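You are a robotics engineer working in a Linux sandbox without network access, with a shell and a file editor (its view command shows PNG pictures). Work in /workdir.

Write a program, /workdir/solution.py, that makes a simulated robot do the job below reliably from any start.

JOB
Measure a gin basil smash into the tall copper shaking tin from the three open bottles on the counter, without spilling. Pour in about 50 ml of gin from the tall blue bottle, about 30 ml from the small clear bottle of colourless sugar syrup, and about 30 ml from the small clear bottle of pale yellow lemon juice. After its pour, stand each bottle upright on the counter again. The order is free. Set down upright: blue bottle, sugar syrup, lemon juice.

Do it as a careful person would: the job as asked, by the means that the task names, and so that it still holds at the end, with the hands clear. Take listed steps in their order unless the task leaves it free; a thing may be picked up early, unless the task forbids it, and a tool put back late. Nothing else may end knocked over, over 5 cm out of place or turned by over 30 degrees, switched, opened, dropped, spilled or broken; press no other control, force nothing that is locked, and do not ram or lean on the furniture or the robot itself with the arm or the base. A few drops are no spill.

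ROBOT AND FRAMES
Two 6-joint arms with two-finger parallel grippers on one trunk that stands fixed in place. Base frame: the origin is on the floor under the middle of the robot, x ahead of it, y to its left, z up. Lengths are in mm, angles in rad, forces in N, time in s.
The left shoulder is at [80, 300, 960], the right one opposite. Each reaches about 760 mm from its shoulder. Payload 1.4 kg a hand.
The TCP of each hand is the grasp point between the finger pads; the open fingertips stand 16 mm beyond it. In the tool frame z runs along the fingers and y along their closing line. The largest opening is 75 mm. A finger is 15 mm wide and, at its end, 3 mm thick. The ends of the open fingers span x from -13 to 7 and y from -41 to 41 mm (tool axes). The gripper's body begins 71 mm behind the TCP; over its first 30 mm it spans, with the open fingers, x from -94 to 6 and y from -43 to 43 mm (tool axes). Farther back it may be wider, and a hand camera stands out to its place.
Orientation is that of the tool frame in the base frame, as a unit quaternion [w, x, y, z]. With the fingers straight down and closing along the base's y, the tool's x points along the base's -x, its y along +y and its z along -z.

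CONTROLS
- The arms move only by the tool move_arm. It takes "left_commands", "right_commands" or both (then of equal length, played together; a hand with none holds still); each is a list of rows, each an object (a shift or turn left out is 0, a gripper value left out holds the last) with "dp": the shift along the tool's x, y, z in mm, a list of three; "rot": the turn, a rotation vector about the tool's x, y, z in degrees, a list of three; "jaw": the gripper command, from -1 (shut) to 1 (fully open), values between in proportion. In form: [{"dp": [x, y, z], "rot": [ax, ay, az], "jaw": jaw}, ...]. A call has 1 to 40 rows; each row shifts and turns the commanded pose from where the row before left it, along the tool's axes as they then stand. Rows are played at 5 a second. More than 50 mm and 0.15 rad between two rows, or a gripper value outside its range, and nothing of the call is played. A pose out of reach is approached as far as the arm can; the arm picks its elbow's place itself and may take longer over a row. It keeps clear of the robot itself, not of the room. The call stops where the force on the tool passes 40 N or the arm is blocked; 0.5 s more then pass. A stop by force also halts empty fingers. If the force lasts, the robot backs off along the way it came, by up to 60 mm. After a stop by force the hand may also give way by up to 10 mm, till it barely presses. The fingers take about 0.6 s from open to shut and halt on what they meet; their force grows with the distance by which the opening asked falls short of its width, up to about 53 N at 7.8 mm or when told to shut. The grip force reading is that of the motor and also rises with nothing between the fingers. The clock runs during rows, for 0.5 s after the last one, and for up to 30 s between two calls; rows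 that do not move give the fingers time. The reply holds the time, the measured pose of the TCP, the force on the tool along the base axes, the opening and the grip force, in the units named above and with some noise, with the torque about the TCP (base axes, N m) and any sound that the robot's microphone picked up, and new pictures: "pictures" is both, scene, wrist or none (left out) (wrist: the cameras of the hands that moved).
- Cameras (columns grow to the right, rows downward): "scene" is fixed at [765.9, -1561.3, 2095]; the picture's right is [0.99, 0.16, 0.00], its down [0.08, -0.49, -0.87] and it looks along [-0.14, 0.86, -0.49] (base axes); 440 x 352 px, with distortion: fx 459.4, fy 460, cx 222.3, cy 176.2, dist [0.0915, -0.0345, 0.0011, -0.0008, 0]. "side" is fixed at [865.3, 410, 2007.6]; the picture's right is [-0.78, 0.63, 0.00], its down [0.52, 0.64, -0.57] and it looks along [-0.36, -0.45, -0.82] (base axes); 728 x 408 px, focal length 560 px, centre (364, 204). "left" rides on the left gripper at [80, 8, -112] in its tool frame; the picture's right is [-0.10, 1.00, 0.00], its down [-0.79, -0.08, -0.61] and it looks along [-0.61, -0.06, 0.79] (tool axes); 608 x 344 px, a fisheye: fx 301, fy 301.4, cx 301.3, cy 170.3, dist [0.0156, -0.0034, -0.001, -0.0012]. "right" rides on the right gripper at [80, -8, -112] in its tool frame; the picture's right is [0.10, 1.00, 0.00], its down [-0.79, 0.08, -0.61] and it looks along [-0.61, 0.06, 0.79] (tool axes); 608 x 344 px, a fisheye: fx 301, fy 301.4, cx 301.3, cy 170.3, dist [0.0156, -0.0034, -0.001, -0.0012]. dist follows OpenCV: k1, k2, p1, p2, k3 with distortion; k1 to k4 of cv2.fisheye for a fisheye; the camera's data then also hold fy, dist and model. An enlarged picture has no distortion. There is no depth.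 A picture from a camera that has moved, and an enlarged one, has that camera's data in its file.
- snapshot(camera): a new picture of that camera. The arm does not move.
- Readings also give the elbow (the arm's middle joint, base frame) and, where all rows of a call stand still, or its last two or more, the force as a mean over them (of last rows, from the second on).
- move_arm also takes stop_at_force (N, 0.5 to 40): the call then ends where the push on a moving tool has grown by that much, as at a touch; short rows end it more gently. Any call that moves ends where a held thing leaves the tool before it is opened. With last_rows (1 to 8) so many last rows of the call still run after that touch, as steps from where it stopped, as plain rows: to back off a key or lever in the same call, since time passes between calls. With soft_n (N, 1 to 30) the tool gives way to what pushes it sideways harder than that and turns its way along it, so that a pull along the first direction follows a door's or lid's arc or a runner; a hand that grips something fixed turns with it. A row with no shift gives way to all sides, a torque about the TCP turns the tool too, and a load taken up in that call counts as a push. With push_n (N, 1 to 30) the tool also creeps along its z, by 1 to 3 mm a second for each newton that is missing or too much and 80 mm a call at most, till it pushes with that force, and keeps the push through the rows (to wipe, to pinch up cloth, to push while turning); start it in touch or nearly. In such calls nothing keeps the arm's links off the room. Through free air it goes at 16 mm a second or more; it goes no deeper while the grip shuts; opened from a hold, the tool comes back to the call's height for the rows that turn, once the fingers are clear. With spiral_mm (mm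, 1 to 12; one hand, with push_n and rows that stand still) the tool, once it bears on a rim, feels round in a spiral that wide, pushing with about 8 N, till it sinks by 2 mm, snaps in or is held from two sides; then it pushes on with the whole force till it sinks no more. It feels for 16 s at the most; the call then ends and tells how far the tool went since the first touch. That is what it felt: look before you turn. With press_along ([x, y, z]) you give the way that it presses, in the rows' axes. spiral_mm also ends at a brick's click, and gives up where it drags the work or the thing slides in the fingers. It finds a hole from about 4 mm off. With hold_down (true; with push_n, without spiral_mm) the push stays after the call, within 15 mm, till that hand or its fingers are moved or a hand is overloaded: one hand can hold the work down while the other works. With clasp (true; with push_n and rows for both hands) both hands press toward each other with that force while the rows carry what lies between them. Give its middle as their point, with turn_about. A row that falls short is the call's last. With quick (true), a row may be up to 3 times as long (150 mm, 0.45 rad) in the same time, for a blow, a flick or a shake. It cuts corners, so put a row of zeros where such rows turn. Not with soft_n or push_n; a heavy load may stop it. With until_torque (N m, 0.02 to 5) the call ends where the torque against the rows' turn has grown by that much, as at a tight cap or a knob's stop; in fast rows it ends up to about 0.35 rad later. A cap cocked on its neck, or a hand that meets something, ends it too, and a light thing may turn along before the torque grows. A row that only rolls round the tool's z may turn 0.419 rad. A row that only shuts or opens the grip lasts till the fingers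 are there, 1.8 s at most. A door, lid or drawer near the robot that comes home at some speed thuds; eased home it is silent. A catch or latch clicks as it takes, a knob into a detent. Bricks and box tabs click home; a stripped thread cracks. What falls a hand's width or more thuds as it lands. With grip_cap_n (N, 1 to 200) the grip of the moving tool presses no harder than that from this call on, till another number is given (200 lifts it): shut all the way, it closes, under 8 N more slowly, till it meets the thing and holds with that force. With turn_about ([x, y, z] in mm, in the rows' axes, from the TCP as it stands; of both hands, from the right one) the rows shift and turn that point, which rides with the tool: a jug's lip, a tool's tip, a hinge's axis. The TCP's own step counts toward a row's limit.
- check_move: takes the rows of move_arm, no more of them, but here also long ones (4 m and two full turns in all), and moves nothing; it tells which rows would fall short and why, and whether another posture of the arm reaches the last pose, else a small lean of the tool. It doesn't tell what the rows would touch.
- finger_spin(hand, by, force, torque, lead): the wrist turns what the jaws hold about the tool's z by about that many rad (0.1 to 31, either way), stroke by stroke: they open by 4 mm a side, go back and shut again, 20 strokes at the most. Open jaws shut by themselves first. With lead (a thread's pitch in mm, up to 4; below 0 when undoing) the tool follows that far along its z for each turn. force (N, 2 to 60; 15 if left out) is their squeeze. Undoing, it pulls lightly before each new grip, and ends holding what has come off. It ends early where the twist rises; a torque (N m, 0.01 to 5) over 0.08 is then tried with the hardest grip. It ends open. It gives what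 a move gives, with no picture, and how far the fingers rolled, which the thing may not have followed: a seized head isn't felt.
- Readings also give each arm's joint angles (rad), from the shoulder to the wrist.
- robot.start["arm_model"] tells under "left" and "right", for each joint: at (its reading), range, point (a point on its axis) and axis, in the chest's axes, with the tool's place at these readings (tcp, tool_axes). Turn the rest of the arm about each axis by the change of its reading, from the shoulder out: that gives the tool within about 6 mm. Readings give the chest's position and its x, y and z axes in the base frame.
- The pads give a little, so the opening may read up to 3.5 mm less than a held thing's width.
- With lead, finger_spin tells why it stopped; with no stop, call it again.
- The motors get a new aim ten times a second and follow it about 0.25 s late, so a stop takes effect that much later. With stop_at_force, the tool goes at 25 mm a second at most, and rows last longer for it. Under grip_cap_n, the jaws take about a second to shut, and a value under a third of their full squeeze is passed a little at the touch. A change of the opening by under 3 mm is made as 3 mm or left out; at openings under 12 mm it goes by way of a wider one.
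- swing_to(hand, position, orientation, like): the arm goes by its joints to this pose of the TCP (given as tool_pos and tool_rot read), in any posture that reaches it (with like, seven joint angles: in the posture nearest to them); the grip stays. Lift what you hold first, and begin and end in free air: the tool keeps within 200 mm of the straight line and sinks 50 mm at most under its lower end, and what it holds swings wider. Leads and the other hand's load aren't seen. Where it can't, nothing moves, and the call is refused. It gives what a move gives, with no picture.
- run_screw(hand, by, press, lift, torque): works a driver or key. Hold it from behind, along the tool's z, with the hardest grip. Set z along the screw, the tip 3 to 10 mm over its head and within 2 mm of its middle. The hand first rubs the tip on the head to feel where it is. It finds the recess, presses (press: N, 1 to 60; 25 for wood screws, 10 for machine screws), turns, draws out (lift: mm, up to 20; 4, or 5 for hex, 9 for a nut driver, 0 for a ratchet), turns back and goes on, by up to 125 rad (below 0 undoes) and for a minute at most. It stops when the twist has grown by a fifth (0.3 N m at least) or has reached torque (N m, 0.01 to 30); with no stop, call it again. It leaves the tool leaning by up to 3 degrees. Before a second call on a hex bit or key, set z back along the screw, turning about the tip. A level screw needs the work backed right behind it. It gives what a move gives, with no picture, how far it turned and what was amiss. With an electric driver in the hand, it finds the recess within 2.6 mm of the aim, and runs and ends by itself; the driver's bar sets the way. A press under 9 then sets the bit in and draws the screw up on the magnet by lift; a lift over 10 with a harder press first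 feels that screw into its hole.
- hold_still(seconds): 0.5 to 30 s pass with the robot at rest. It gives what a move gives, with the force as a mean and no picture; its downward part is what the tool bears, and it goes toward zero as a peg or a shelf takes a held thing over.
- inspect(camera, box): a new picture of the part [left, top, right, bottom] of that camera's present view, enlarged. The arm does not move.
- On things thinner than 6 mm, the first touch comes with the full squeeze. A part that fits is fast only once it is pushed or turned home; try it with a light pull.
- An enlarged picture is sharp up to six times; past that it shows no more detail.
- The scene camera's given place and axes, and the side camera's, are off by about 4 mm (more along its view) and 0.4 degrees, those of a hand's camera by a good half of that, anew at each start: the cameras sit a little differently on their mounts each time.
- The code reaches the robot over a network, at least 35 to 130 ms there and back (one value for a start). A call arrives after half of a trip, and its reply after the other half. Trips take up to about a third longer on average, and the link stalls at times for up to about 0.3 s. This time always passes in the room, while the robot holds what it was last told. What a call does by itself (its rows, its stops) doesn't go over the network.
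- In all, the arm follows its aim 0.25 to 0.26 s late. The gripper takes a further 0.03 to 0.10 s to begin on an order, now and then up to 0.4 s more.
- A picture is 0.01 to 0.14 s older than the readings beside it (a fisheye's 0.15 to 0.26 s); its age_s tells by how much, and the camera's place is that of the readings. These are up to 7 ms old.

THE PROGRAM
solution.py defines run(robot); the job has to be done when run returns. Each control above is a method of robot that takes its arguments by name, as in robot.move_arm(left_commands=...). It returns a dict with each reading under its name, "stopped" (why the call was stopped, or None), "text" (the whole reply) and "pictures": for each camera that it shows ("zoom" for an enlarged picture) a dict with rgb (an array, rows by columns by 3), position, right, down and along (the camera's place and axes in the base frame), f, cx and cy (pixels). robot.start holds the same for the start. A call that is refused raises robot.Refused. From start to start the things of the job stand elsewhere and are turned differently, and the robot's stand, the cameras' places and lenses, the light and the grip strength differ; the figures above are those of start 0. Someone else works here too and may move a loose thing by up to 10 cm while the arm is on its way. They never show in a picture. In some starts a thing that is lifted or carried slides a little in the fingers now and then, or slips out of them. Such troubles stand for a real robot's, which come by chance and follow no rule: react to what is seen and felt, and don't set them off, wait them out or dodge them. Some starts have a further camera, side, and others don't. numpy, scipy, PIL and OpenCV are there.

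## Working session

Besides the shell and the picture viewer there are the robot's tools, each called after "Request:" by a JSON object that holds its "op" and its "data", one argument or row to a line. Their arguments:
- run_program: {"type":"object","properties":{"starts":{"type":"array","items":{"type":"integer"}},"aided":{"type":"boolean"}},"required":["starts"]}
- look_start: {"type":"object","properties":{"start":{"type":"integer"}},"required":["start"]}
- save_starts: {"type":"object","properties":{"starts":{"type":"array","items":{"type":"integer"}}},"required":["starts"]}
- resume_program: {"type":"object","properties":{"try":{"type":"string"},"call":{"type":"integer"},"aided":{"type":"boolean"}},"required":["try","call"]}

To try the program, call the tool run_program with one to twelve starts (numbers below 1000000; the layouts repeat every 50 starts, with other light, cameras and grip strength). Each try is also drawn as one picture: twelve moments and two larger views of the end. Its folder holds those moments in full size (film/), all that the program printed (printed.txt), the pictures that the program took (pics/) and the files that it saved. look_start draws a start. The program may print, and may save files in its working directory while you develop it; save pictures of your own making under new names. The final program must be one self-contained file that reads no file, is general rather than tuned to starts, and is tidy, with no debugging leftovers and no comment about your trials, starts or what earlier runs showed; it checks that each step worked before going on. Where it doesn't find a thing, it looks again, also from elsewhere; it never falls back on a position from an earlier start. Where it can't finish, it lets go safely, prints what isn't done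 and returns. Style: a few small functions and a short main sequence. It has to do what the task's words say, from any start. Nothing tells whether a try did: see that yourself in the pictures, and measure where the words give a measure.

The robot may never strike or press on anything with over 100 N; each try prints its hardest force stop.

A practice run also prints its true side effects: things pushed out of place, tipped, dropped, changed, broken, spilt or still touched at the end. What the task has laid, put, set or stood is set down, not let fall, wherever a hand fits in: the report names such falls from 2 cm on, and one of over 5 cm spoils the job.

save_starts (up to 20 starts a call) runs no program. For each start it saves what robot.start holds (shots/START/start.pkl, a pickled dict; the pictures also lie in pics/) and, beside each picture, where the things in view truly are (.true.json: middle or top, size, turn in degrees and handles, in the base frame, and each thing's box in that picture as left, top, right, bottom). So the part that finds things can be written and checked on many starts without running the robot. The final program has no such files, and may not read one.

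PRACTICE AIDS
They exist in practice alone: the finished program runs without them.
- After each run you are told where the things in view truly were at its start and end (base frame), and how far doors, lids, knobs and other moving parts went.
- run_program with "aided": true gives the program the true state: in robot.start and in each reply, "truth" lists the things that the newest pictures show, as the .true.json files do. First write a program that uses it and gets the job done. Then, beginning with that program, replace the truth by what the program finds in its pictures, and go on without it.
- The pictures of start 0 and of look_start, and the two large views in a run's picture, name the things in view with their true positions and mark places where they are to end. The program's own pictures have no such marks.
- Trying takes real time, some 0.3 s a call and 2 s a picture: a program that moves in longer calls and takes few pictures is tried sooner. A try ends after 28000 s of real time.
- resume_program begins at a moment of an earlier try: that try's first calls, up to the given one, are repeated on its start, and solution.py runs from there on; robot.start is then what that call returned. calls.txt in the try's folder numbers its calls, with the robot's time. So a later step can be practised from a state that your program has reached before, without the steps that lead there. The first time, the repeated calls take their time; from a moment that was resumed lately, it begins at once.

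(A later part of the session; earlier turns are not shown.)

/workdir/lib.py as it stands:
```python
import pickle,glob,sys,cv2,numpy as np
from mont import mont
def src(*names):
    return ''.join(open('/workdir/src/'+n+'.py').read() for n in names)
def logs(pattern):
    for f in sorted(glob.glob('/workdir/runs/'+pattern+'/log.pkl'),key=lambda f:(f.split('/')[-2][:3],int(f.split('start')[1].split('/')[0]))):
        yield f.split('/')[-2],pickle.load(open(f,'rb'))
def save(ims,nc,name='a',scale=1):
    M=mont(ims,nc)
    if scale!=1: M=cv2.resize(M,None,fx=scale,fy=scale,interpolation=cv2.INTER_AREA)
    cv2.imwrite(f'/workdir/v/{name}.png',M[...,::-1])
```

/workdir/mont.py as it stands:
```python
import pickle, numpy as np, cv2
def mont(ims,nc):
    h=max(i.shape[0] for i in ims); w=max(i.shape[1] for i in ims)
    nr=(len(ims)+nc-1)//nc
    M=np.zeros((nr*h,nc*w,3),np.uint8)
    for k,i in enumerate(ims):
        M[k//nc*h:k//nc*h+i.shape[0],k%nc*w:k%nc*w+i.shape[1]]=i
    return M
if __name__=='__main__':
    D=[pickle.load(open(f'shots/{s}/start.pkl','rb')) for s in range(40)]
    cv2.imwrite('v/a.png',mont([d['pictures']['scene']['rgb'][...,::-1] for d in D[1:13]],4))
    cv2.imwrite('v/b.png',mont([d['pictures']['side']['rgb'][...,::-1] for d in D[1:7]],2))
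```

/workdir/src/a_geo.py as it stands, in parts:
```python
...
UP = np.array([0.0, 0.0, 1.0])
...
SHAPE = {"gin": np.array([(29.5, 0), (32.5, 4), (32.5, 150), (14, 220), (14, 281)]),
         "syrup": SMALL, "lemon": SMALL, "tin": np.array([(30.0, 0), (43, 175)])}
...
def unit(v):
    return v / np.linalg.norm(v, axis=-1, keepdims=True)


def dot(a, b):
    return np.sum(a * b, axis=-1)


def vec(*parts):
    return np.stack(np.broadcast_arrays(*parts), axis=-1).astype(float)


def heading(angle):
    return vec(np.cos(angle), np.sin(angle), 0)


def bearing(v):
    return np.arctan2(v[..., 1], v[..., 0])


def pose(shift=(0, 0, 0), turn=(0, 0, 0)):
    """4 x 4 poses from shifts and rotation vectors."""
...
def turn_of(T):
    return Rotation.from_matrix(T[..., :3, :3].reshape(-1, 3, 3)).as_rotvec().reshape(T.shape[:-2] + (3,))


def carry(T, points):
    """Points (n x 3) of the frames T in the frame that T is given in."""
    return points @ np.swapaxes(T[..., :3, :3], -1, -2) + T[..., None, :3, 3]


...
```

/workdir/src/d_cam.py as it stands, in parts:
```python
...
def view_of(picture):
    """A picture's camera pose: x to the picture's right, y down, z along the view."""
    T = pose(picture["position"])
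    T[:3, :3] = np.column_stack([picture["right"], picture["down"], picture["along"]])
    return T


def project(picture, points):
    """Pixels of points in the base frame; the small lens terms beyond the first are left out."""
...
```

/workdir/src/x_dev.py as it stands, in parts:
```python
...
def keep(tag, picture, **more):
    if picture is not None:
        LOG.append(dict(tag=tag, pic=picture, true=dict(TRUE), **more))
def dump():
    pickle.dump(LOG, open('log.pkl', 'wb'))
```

View /workdir/v/a.png

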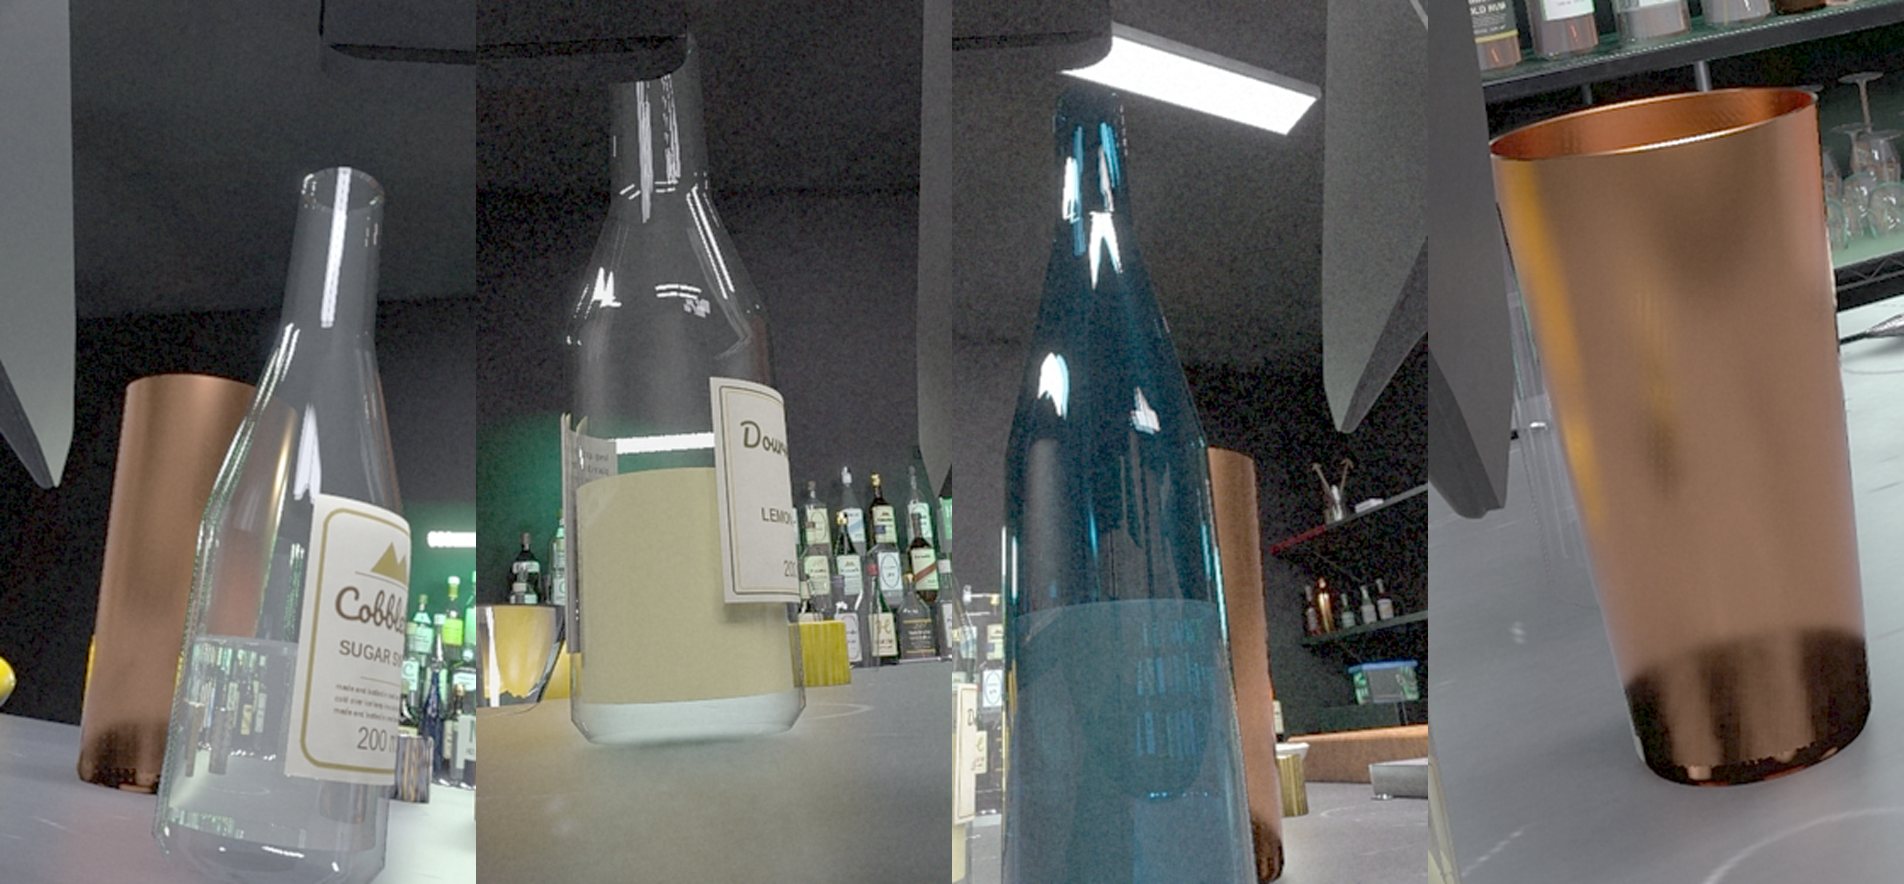

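```bash
cd /workdir && cat > src/e_fit.py <<'E'


def circle(radius, height, angles):
    return vec(radius * np.cos(angles), radius * np.sin(angles), height)


def outline(shape, eye, count=18):
    """Points on the outline of a turned shape, and its direction there, for eyes (n x 3) in the shape's frame."""
    h = np.tile(np.linspace(8, shape[-1, 1] - 6, count), 2)
    r = np.interp(h, shape[:, 1], shape[:, 0])
    slope = (np.interp(h + 2, shape[:, 1], shape[:, 0]) - np.interp(h - 2, shape[:, 1], shape[:, 0])) / 4
    facing, away, above = bearing(eye)[:, None], np.hypot(eye[:, :1], eye[:, 1:2]), eye[:, 2:]
    round_ = facing + np.repeat([1, -1], count) * np.arccos(np.clip((r + slope * (above - h)) / away, -1, 1))
    foot = facing + np.linspace(-0.9, 0.9, 6)
    mouth = facing + np.pi * (above > shape[-1, 1]) + np.linspace(-0.9, 0.9, 4)
    points = np.concatenate([circle(r, h, round_), circle(*shape[0], foot), circle(*shape[-1], mouth)], axis=1)
    return points, np.concatenate([circle(slope, 1, round_), heading(foot + np.pi / 2), heading(mouth + np.pi / 2)], axis=1)


def edge_maps(picture, length):
    """How clearly each pixel lies on a straight edge of that length, for each of 16 directions."""
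    image = np.log(picture["rgb"].astype(np.float32) + 25) @ np.float32([[0.33, 0.5, 0.25], [0.33, -0.5, 0.25], [0.33, 0, -0.5]])
    image = cv2.GaussianBlur(image, (0, 0), 0.5 + length / 14)
    gx, gy = cv2.Sobel(image, -1, 1, 0), cv2.Sobel(image, -1, 0, 1)
    power = (gx ** 2 + gy ** 2).sum(axis=2)
    scale = np.sqrt(cv2.GaussianBlur(power, (0, 0), 1.5) + 2 * np.median(power) + 1e-4)[..., None]
    u, v = np.meshgrid(*[np.arange(-int(2 * length), int(2 * length) + 1)] * 2)
    maps = []
    for a in np.arange(16) * np.pi / 16:
        c, s = float(np.cos(a)), float(np.sin(a))
        kernel = np.exp(-((u * c + v * s) / length) ** 2 / 2 - (v * c - u * s) ** 2)
        maps.append(np.linalg.norm(cv2.filter2D((gy * c - gx * s) / scale, -1, kernel / kernel.sum()), axis=2))
    return np.array(maps)


def widen(maps, reach):
    """The maps with each edge spread over reach pixels, less what any direction would score there."""
    if reach >= 1:
        disc = cv2.getStructuringElement(cv2.MORPH_ELLIPSE, (2 * int(reach) + 1,) * 2)
        maps = np.array([cv2.dilate(m, disc) for m in maps])
    maps = maps - np.median(maps[::2], axis=0)
    maps[:, [0, -1]] = maps[:, :, [0, -1]] = 0
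    return maps


def sample(maps, picture, points, directions):
    pixels = project(picture, points)
    step = project(picture, points + directions) - pixels
    turn = np.rint(np.arctan2(step[..., 1], step[..., 0]) * len(maps) / np.pi).astype(int) % len(maps)
    u, v = np.moveaxis(np.clip(np.rint(pixels), 0, np.array(maps.shape[:0:-1]) - 1).astype(int), -1, 0)
    return maps[turn, v, u]


def outline_score(maps, picture, shape, T):
    eye = carry(np.linalg.inv(T), np.array([picture["position"]]))[:, 0]
    points, directions = outline(shape, eye)
    return sample(maps, picture, carry(T, points), directions @ np.swapaxes(T[:, :3, :3], 1, 2)).mean(axis=1)


def fit(picture, shape, guess, shift, lean, count=12000, maps=None):
    """The pose near guess (within shift in mm, lean in degrees) at which a shape's outline fits a picture best."""
    middle = pose(shape[-1, 1] / 2 * UP)
    zoom = picture["f"] / np.linalg.norm((guess @ middle)[:3, 3] - picture["position"])
    if maps is None:
        maps = edge_maps(picture, np.clip(3.5 * zoom, 3, 10))
    bounds = np.r_[shift, np.radians([lean, lean]), 0]
    rng = np.random.default_rng(0)
    tries = rng.uniform(-bounds, bounds, (count, 6))
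    for reach in (2.5, 1.6, 1.0, 0.6, 0.3, 0.15, 0.07, 0.03):
        T = guess @ middle @ pose(tries[:, :3], tries[:, 3:]) @ np.linalg.inv(middle)
        scores = outline_score(widen(maps, reach * zoom), picture, shape, T)
        order = np.argsort(-scores)
        kept = tries[order[:int(20 + 100 * reach)]]
        steps = np.array([2, 0.6, 1.2, 0.008, 0.03, 0]) * (reach + 0.1) * rng.normal(size=(2000, 6))
        tries = np.r_[kept, np.clip(kept[rng.integers(len(kept), size=2000)] + steps, -bounds, bounds)]
    return T[order[0]], scores[order[0]]
E
cat >> lib.py <<'E'
def draw(G,pic,shape,T,col=(255,0,0),im=None,gamma=.6):
    if im is None: im=(255*(pic['rgb']/255.)**gamma).astype(np.uint8).copy()
    eye=G['carry'](np.linalg.inv(T),np.array([pic['position']]))
    p,d=G['outline'](shape,eye,40)
    for u,v in G['project'](pic,G['carry'](T,p[0])):
        if abs(u)<5000 and abs(v)<5000: cv2.circle(im,(int(round(u)),int(round(v))),1,col,-1)
    return im
def truepose(G,e,name):
    c=np.array(e['true'][name]['centre'][:2]+[940.])
    return G['pose'](c,[0,0,G['bearing'](c-e['pic']['position'])])
np.set_printoptions(precision=1,suppress=True,linewidth=200)
E
cat > t2.py <<'E'
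from lib import *
import time
exec(src('a_geo','b_plan','c_hand','d_cam','e_fit')); G=globals()
ims=[];R=[]
for n,l in logs('014*'):
    for e in l:
        if e['tag']=='pre':
            t=time.time(); T0=truepose(G,e,e['name'])
            T,s=fit(e['pic'],SHAPE[e['name']],T0,(20,25,25),7)
            D=np.linalg.inv(T0@pose([0,0,68]))@T@pose([0,0,68])
            print(n,e['name'],e['side'],D[:3,3],np.degrees(turn_of(D)),round(s,2),round(time.time()-t,1))
            ims.append(draw(G,e['pic'],SHAPE[e['name']],T)[::-1,::-1][:,130:480]); R.append((n,e['name'],T))
pickle.dump(R,open('v/R.pkl','wb'))
save(ims[:15],5,'a')
E
python3 t2.py
```

```text
014_start0 gin right [ 18.   -7.6 -18.7] [-0.5  0.4  0. ] 0.4 2.6
014_start0 syrup right [ 21.6  -2.6 -24.1] [-1.3 -7.   0. ] 0.53 2.4
014_start1 gin right [ 24.1  -2.8 -13.4] [-0.8 -3.2 -0. ] 0.39 2.0
014_start1 syrup right [ 18.2   0.7 -12.1] [-1.  -3.2  0. ] 0.38 2.0
014_start1 lemon left [19.3 -2.9 21.6] [ 2.5  1.3 -0. ] 0.49 1.8
014_start2 gin left [26.4 -4.7  7. ] [-3. -7. -0.] 0.45 2.3
014_start2 syrup right [-5.9  0.   2.9] [ 1.6 -7.   0. ] 0.55 2.7
014_start2 lemon left [10.6 -3.   4.8] [-3.  1.  0.] 0.53 2.5
014_start3 gin right [  8.   -0.2 -13.7] [ 1.8 -1.   0. ] 0.42 2.5
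014_start3 syrup right [  0.1  -1.3 -19.2] [ 2.1 -6.6  0. ] 0.42 2.6
014_start3 lemon left [-5.7 -1.9 17.6] [0.6 6.6 0. ] 0.44 2.5
014_start4 gin right [14.5  4.7 13.2] [ 1.2  1.2 -0. ] 0.45 2.7
014_start4 syrup right [17.4  2.5 10. ] [2.  0.3 0. ] 0.48 2.5
014_start4 lemon left [  5.9   7.7 -21.9] [-4.7  2.4 -0. ] 0.48 2.4
014_start5 gin left [19.6 -0.8 15.2] [-1.9  0.3  0. ] 0.43 2.4
014_start5 syrup right [ 10.6  -7.8 -20.5] [ 1.3 -5.9 -0. ] 0.47 2.2
014_start5 lemon left [ 6.7 -1.1 16.1] [-5.  1. -0.] 0.42 2.1
014_start6 gin left [13.8 -1.5 24.4] [ 0.8 -3.4 -0. ] 0.42 2.3
014_start6 syrup right [-12.4   3.4  13.2] [-0.2 -4.  -0. ] 0.41 2.3
014_start6 lemon left [21.  -7.1 22.7] [ 2.4 -1.8  0. ] 0.51 2.0
014_start7 gin left [ 21.9   7.7 -11. ] [ 0.4 -3.8  0. ] 0.37 1.8
014_start7 syrup right [18.7  4.1 12.2] [-0.4  2.2  0. ] 0.45 2.0
014_start7 lemon left [17.1  6.7 -3.3] [-0.2  5.5 -0. ] 0.56 1.8
014_start8 gin left [ 1.4 -3.5 19.7] [-0.8 -0.9  0. ] 0.4 2.1
014_start8 syrup right [11.9  0.2  0.6] [-3. -7.  0.] 0.53 2.3
014_start8 lemon left [-1.1 -1.5 24.9] [-0.6  0.1  0. ] 0.5 2.4
014_start9 gin left [ 18.    7.7 -14.3] [ 0.1 -1.   0. ] 0.34 2.4
014_start9 syrup right [18.6  5.2 11.1] [ 3.6 -5.7 -0. ] 0.5 2.3
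014_start9 lemon left [  4.7   3.1 -12.4] [-0.6  2.5 -0. ] 0.45 2.2
014_start10 gin right [16.  -2.5 -0.1] [ 0.4  1.6 -0. ] 0.42 2.4
014_start10 syrup right [ -3.8  -1.9 -24.9] [ 1.  -5.1 -0. ] 0.55 2.3
014_start10 lemon left [ 16.2   4.1 -19.3] [-2.9  7.   0. ] 0.49 2.3
014_start11 gin left [26.   3.4  0.1] [-1.4 -4.7  0. ] 0.39 2.4
014_start11 syrup right [18.9  3.5  7. ] [ 3.3 -3.9  0. ] 0.49 2.4
014_start11 lemon left [ 2.3  2.9 -1.6] [-1.6  5.6 -0. ] 0.49 2.3
```

View /workdir/v/a.png

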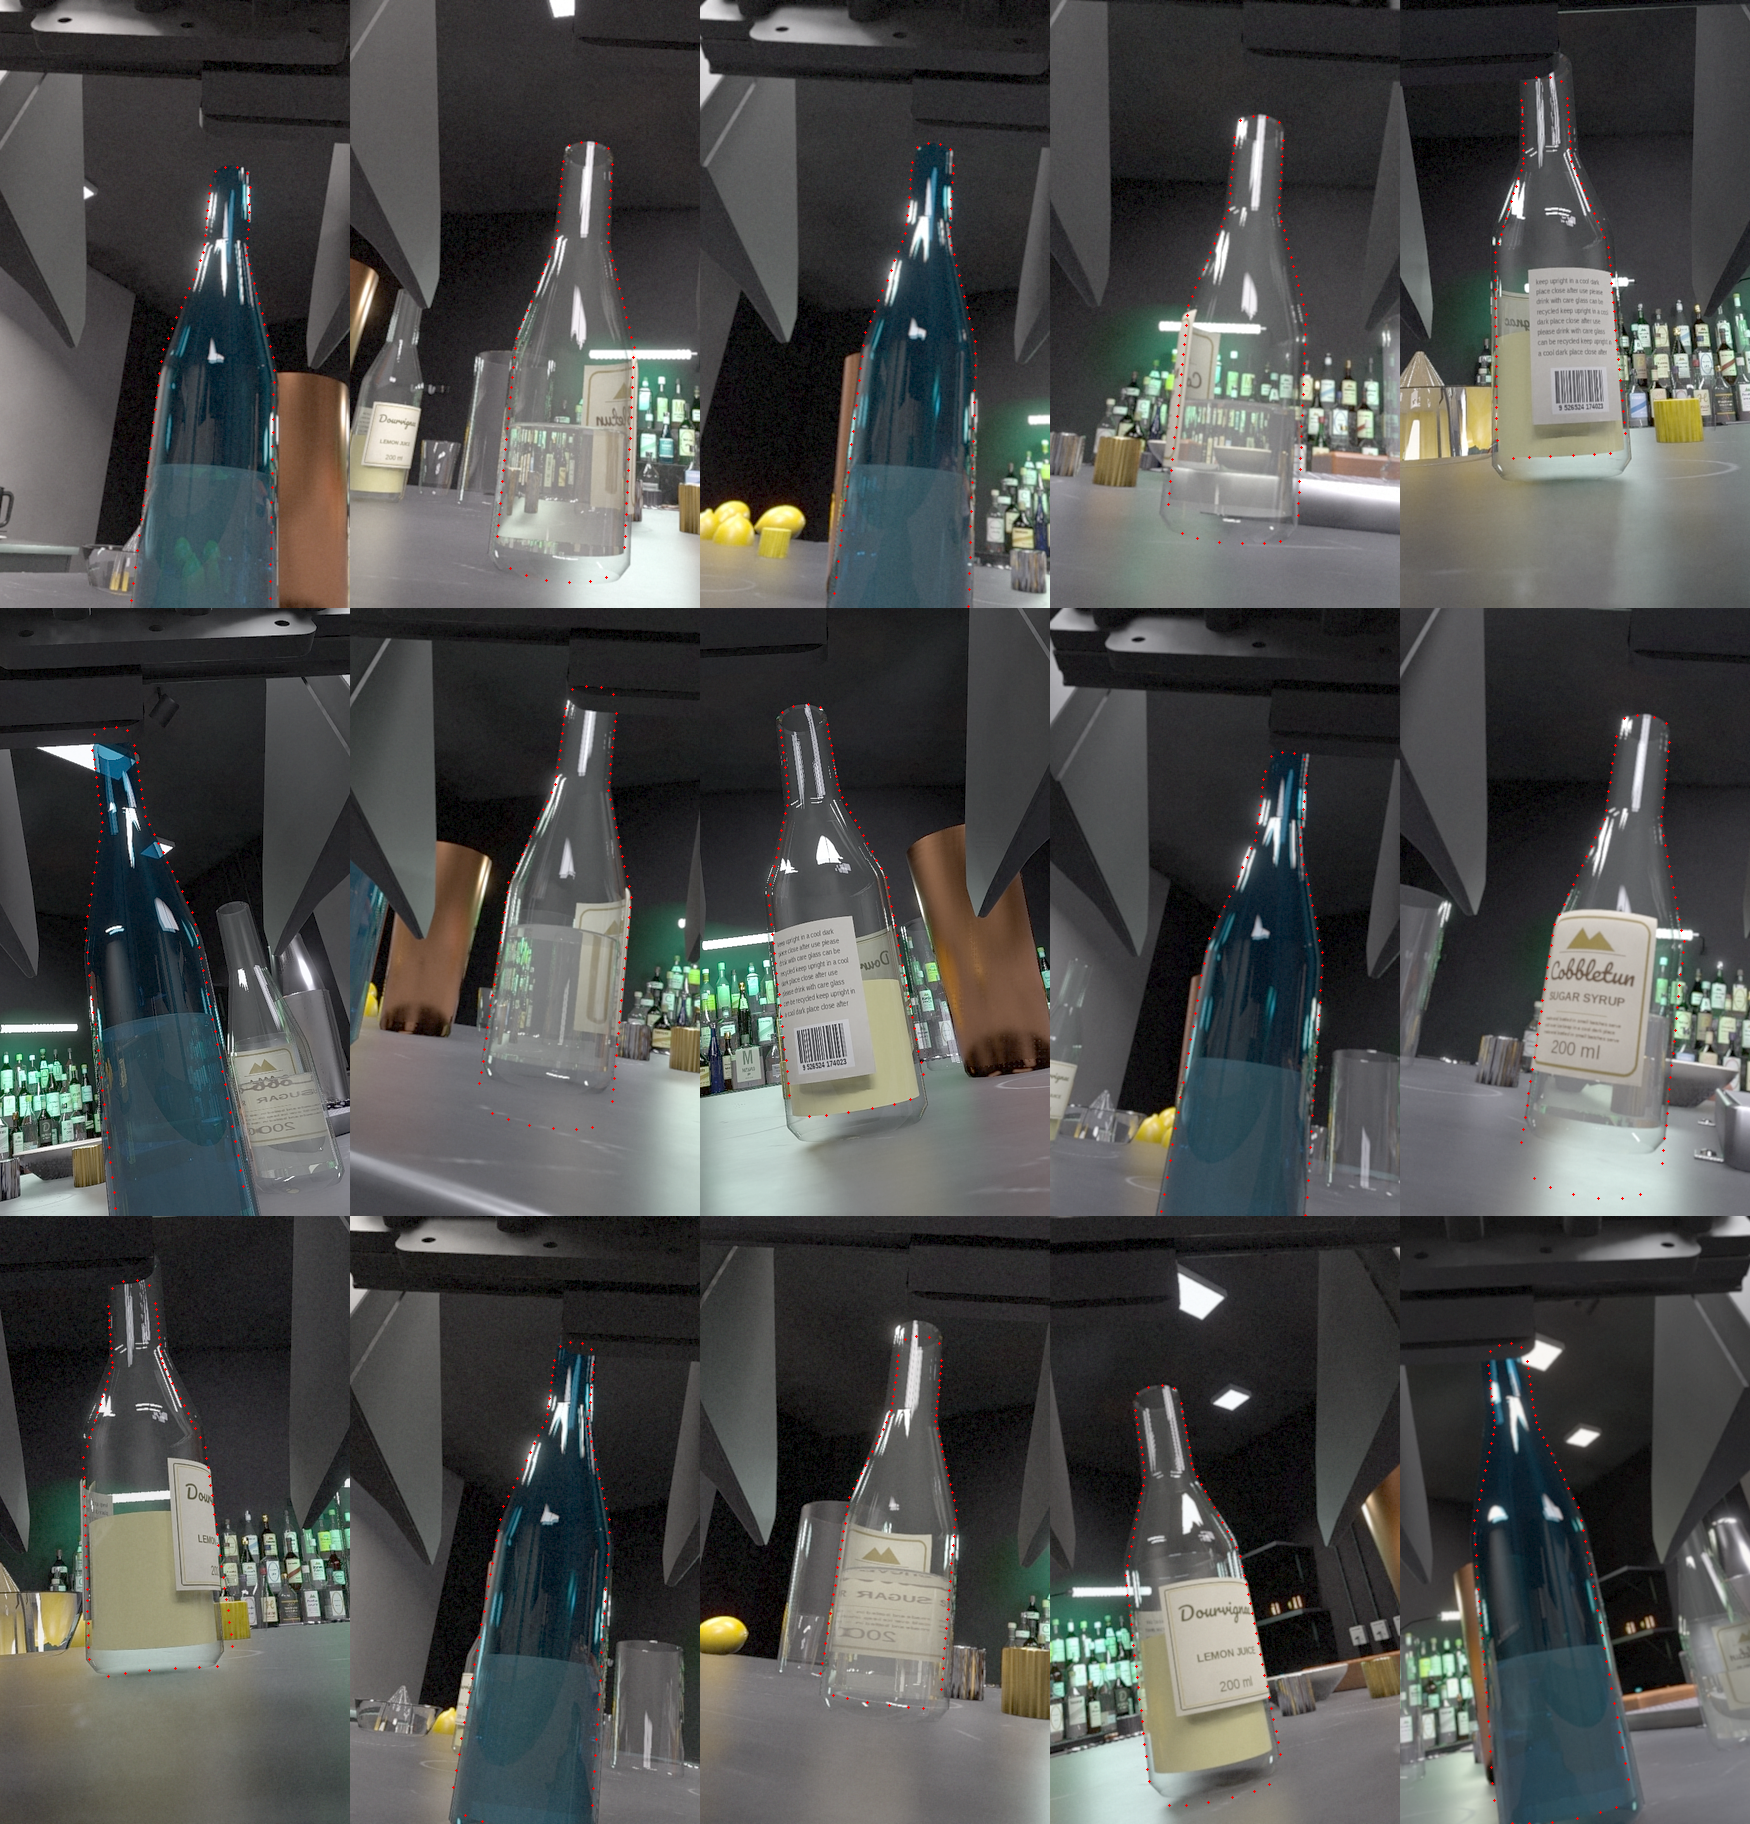

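```bash
cd /workdir && cat >> lib.py <<'E'
def rectify(G,pic,T,top,k=4,w=45,gamma=.5,grid=True):
    """view on the silhouette surface: column = radius (signed) of the cylinder whose tangent this is"""
    eye=G['carry'](np.linalg.inv(T),np.array([pic['position']]))[0]
    r,h=np.meshgrid(np.arange(-w,w,1/k),np.arange(top+10,-15,-1/k))
    a=G['bearing'](eye)+np.arccos(r/np.hypot(*eye[:2]))*-1
    P=G['carry'](T,G['circle'](r,h,a).reshape(-1,3)); px=G['project'](pic,P).reshape(r.shape+(2,)).astype(np.float32)
    im=cv2.remap(pic['rgb'],px[...,0],px[...,1],cv2.INTER_CUBIC); im=(255*(im/255.)**gamma).astype(np.uint8)
    if grid:
        for y in range(0,int(top)+10,10):
            v=int((top+10-y)*k); im[v,::6]=(255,255,0); cv2.putText(im,str(y),(0,v),0,.35,(255,255,0))
        for x in range(-40,41,10): im[::6,int((x+w)*k)]=(255,255,0)
    return im
E
cat > t3.py <<'E'
from lib import *
exec(src('a_geo','b_plan','c_hand','d_cam','e_fit')); G=globals()
L=dict(logs('014*'))
SH={'syrup':np.array([(25.0,0),(28.5,4),(28.5,95),(13,150),(13,197)]),'lemon':np.array([(25.0,0),(28.5,4),(28.5,115),(13,150),(13,197)])}
ims=[]
for s,n in ((0,'syrup'),(4,'syrup'),(7,'syrup'),(2,'lemon'),(4,'lemon')):
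    e=[e for e in L[f'014_start{s}'] if e['tag']=='pre' and e['name']==n][0]
    T0=truepose(G,e,n); T,sc=fit(e['pic'],SH[n],T0,(8,25,30),7,30000)
    D=np.linalg.inv(T0@pose([0,0,68]))@T@pose([0,0,68]); print(n,D[:3,3],np.degrees(turn_of(D)),sc)
    ims.append(rectify(G,e['pic'],T,197))
save(ims,5,'a')
E
python3 t3.py
```

```text
syrup [  8.   -1.5 -29.7] [-0.7 -4.3  0. ] 0.50182986
syrup [ 4.2  0.8 -0.5] [-0.2 -7.  -0. ] 0.47156724
syrup [9.4 4.9 8.9] [-1.2 -6.1  0. ] 0.46750078
lemon [ 3.7 -3.1 -2.4] [-3.1 -0.2  0. ] 0.47839585
lemon [ -0.3   7.  -29.9] [-4.8 -0.8 -0. ] 0.4527505
```

View /workdir/v/a.png

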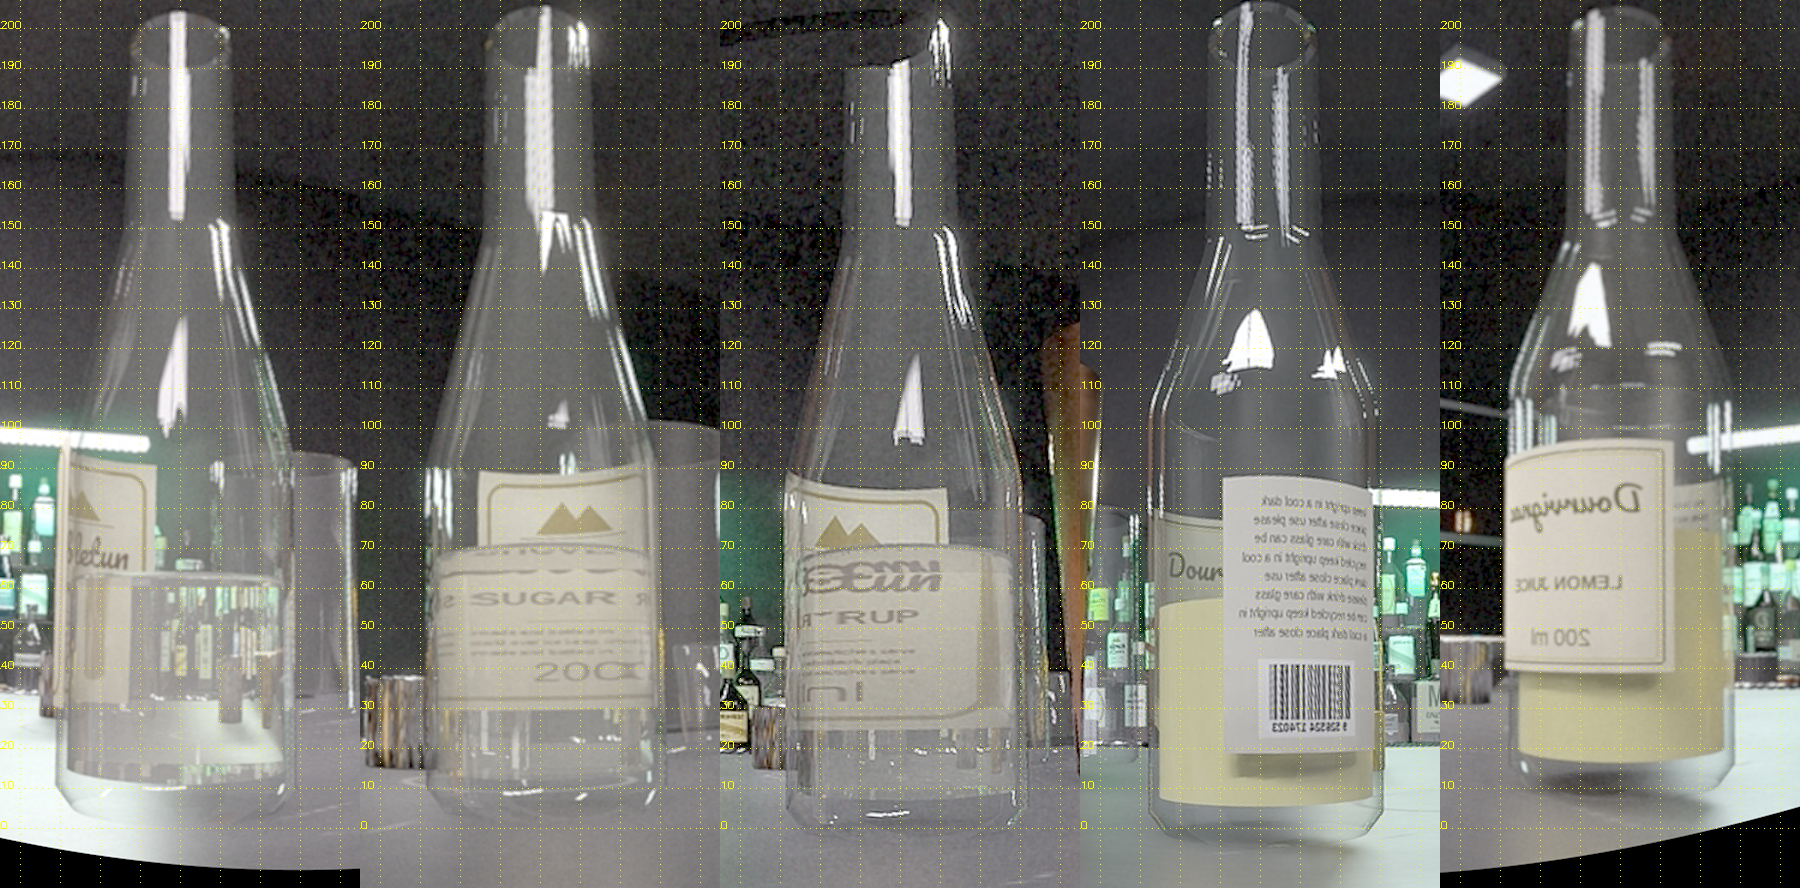

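```bash
cd /workdir && cat > t4.py <<'E'
from lib import *
from scipy.optimize import least_squares
from scipy.ndimage import map_coordinates
exec(src('a_geo','b_plan','c_hand','d_cam','e_fit')); G=globals()
name=sys.argv[1]
top={'gin':281,'tin':175}.get(name,197)
x={'syrup':[24.5,5,29,90,13,150,12.5],'lemon':[24.5,5,29,105,14,148,13.5],'gin':[28,5,32.5,150,14,220,14],'tin':[28,3,31,50,38,110,43]}[name]
mk=lambda x:np.array([(x[0],0),(x[2],x[1]),(x[2],x[3]),(x[4],x[5]),(x[6],top)]) if name!='tin' else np.array([(x[0],0),(x[2],x[1]),(x[4],110),(x[6],top)])
E=[]
for n,l in logs('014*'):
    for e in l:
        if e['tag'] in('pre','tin') and (e['name']==name or name=='gin'):
            T0=truepose(G,e,name); px=project(e['pic'],carry(T0,vec(0,0,np.array([0,top]))))
            if (px>10).all() and (px<598).all() or (name=='gin'==e['name'] and len(E)%3==0): E.append((e,T0))
E=E[:14]; print(len(E))
x=np.array(x,float)
def campose(e,T0,p):  # camera error: shift of the camera, turn about the camera
    C=pose(e['pic']['position']); return C@pose(p[:3],p[3:]/100)@np.linalg.inv(C)@T0
maps=[edge_maps(e['pic'],7) for e,T0 in E]; Ts=[];keep=[]
for (e,T0),m in zip(E,maps):
    d=np.linalg.norm(T0[:3,3]-e['pic']['position'])
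    T,s=fit(e['pic'],mk(x),T0,(15,d*.08,d*.15),7,40000,m); Ts.append(T); keep.append(s)
print(np.round(keep,2).tolist())
def pts(e,T,x):
    p,d=outline(mk(x),carry(np.linalg.inv(T),np.array([e['pic']['position']])),50)
    p=carry(T,p[0]); d=d[0]@T[:3,:3].T; u=project(e['pic'],p); t=unit(project(e['pic'],p+d)-u); return u,t
for it in range(6):
    obs=[]
    for (e,T0),m,T in zip(E,maps,Ts):
        u,t=pts(e,T,x); nrm=np.c_[-t[:,1],t[:,0]]; k=np.rint(np.arctan2(t[:,1],t[:,0])*16/np.pi).astype(int)%16
        z=e['pic']['f']/np.linalg.norm(T[:3,3]-e['pic']['position'])
        s=np.linspace(-1,1,31)*z*(1.6 if it<3 else 1.); q=u[:,None]+s[None,:,None]*nrm[:,None]
        v=map_coordinates(m,[k[:,None]+0*q[...,0],q[...,1],q[...,0]],order=1); b=v.argmax(1)
        w=(v.max(1)>.35)&(b>0)&(b<30); obs.append((u+s[b,None]*nrm,nrm,w/z*np.r_[np.ones(100),2*np.ones(10)]))
    def res(y):
        out=[]
        for i,((e,T0),T,(q,nrm,w)) in enumerate(zip(E,Ts,obs)):
            p=y[7+5*i:12+5*i]; T=T@pose(p[:3],[p[3]/100,p[4]/100,0]); out.append(dot(pts(e,T,y[:7])[0]-q,nrm)*w)
            a,b=(carry(np.linalg.inv(M),np.array([e['pic']['position']]))[0] for M in (T,T0))
            out.append([(np.hypot(*a[:2])-np.hypot(*b[:2]))/12,(a[2]-b[2])/12]); out.append(p*1e-3)
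        return np.concatenate(out+[(y[:7]-x)*.02])
    y=least_squares(res,np.r_[x,np.zeros(5*len(E))],loss='soft_l1',f_scale=.25,max_nfev=6).x
    x=y[:7]; Ts=[T@pose(y[7+5*i:10+5*i],[y[10+5*i]/100,y[11+5*i]/100,0]) for i,T in enumerate(Ts)]
    print(np.round(x,2).tolist())
for (e,T0),T,m in zip(E,Ts,maps):
    a,b=(carry(np.linalg.inv(M),np.array([e['pic']['position']]))[0] for M in (T,T0))
    print(e['side'],'range',round(np.hypot(*b[:2])),round(np.hypot(*a[:2])-np.hypot(*b[:2]),1),'cam z',round(a[2]-b[2],1),'lean',np.degrees(turn_of(np.linalg.inv(T0)@T))[:2],round(float(outline_score(widen(m,0),e['pic'],mk(x),T[None])[0]),2))
save([rectify(G,e['pic'],T,top,k=3.5 if top<200 else 2.8,w=48) for (e,T0),T in list(zip(E,Ts))[:6]],6,name)
E
(python3 t4.py syrup > v/s.txt; python3 t4.py gin > v/g.txt) & python3 t4.py lemon;  python3 t4.py tin; wait; cat v/s.txt v/g.txt
```

```text
11
[0.46000000834465027, 0.5600000023841858, 0.46000000834465027, 0.5699999928474426, 0.44999998807907104, 0.5400000214576721, 0.5099999904632568, 0.5, 0.47999998927116394, 0.5299999713897705, 0.47999998927116394]
[25.22, 5.0, 29.11, 104.09, 14.33, 145.22, 13.46]
[26.84, 5.0, 29.15, 103.52, 14.46, 144.46, 13.41]
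[29.22, 5.0, 29.1, 103.24, 14.49, 144.04, 13.49]
[30.96, 5.0, 28.94, 103.6, 14.4, 144.06, 13.54]
[31.71, 5.0, 28.98, 103.33, 14.43, 144.06, 13.51]
[31.62, 5.0, 28.98, 103.38, 14.43, 144.08, 13.53]
left range 238 7.0 cam z -34.8 lean [2.7 3.2] 0.38
left range 237 8.0 cam z 7.9 lean [-3.5 -1.4] 0.56
left range 239 3.3 cam z -11.5 lean [ 1.3 -2.5] 0.37
left range 238 2.1 cam z -0.7 lean [-5.   4.8] 0.56
left range 238 12.9 cam z 14.0 lean [-4.1 -5.3] 0.41
left range 241 7.1 cam z 3.7 lean [ 2.6 -4.6] 0.53
left range 238 0.6 cam z 0.1 lean [0.2 2.6] 0.52
left range 239 3.8 cam z -21.6 lean [-1.1 -0.9] 0.47
left range 237 4.1 cam z -2.1 lean [-0.5  3.3] 0.48
left range 237 14.2 cam z 20.7 lean [-3.4  1.1] 0.5
left range 238 -3.7 cam z -2.3 lean [-1.1  2.7] 0.44
14
[0.5799999833106995, 0.49000000953674316, 0.550000011920929, 0.4699999988079071, 0.5600000023841858, 0.5199999809265137, 0.5799999833106995, 0.4699999988079071, 0.5299999713897705, 0.44999998807907104, 0.4300000071525574, 0.5699999928474426, 0.4399999976158142, 0.5199999809265137]
[29.62, 3.0, 30.98, 50.0, 38.47, 110.0, 43.39]
[29.17, 3.0, 30.99, 50.0, 38.48, 110.0, 43.22]
[28.89, 3.0, 30.99, 50.0, 38.45, 110.0, 43.21]
[28.87, 3.02, 31.01, 50.0, 38.4, 110.0, 43.2]
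[29.12, 3.02, 31.08, 50.0, 38.47, 110.0, 43.26]
[28.86, 3.02, 31.08, 50.0, 38.45, 110.0, 43.2]
left range 564 -16.5 cam z -10.7 lean [ 0.5 -2.9] 0.56
right range 590 -17.3 cam z 62.0 lean [-3.8 -1.9] 0.44
left range 557 5.7 cam z -37.0 lean [1.9 1.6] 0.48
right range 530 -4.6 cam z -11.7 lean [-0.1  3.1] 0.46
left range 598 0.8 cam z -59.1 lean [-3.4  6.5] 0.56
right range 654 10.3 cam z 4.1 lean [-2.2 -2.6] 0.46
left range 491 -4.5 cam z -34.2 lean [ 1.8 -0.3] 0.57
right range 579 41.4 cam z -70.4 lean [3.5 1.2] 0.51
left range 502 3.1 cam z 10.7 lean [-0.5  3.4] 0.51
right range 589 30.7 cam z -95.8 lean [3.5 4.3] 0.42
left range 607 -6.3 cam z 34.5 lean [-5.4  4.4] 0.36
right range 574 -2.5 cam z 0.9 lean [2.  2.6] 0.55
left range 684 -22.6 cam z 29.4 lean [ 5.3 -5. ] 0.43
right range 626 -19.8 cam z -8.7 lean [ 2.  -3.7] 0.49
12
[0.5199999809265137, 0.4000000059604645, 0.550000011920929, 0.4300000071525574, 0.5099999904632568, 0.5299999713897705, 0.44999998807907104, 0.5, 0.5299999713897705, 0.5099999904632568, 0.5299999713897705, 0.5299999713897705]
[25.44, 5.0, 29.04, 87.82, 13.72, 146.96, 12.21]
[25.63, 5.0, 29.04, 87.43, 13.77, 146.7, 12.14]
[26.16, 5.0, 29.03, 87.22, 13.77, 146.83, 12.16]
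[26.5, 5.0, 29.04, 87.14, 13.87, 146.53, 12.13]
[26.92, 5.0, 29.04, 87.04, 13.89, 146.46, 12.14]
[25.81, 5.0, 28.93, 87.23, 13.87, 146.46, 12.14]
right range 239 10.8 cam z 58.1 lean [-0.8 -6.6] 0.54
right range 239 18.5 cam z 47.1 lean [ 0.4 -7.1] 0.4
right range 237 7.5 cam z -0.6 lean [ 1.4 -3. ] 0.52
right range 238 8.9 cam z -11.5 lean [2.3 2.4] 0.38
right range 238 16.6 cam z -6.7 lean [ 1.7 -1.6] 0.49
right range 239 -1.1 cam z 21.0 lean [ 2.  -0.1] 0.53
right range 238 17.0 cam z -17.8 lean [ 0.3 -4.1] 0.46
right range 240 16.2 cam z -0.3 lean [-0.6 -2.3] 0.47
right range 238 10.2 cam z 26.9 lean [-2.8 -6.1] 0.5
right range 239 22.3 cam z 19.9 lean [ 3.7 -7.8] 0.5
right range 239 8.6 cam z 2.8 lean [0.9 3. ] 0.5
right range 238 15.8 cam z 1.4 lean [ 3.2 -1.9] 0.51
5
[0.4000000059604645, 0.4000000059604645, 0.5199999809265137, 0.38999998569488525, 0.38999998569488525]
[34.7, 5.0, 32.17, 144.77, 14.38, 217.18, 13.48]
[35.15, 5.0, 32.23, 142.51, 14.71, 216.54, 13.3]
[35.94, 5.0, 32.07, 140.17, 14.76, 216.07, 13.04]
[41.35, 5.0, 32.19, 138.94, 14.81, 216.16, 13.04]
[41.39, 5.0, 32.18, 137.17, 14.76, 216.5, 13.05]
[42.35, 5.0, 32.27, 135.78, 14.63, 218.34, 13.16]
right range 235 2.6 cam z 8.2 lean [-0.8  3.3] 0.44
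right range 291 23.5 cam z -2.5 lean [ 0.3 -3.2] 0.37
right range 294 -1.8 cam z 0.7 lean [1.5 2.1] 0.51
left range 234 14.0 cam z 4.6 lean [-1.1 -1.1] 0.4
right range 297 -0.0 cam z 10.0 lean [ 2.6 -3.1] 0.28
```

```bash
cd /workdir && python3 -c "
from lib import *
a=[cv2.imread(f'v/{n}.png') for n in ('lemon','syrup')]
cv2.imwrite('v/a.png',np.vstack(a))
a=[cv2.imread(f'v/{n}.png') for n in ('gin','tin')]
cv2.imwrite('v/b.png',mont(a,1))"
```

```text
(no output)
```

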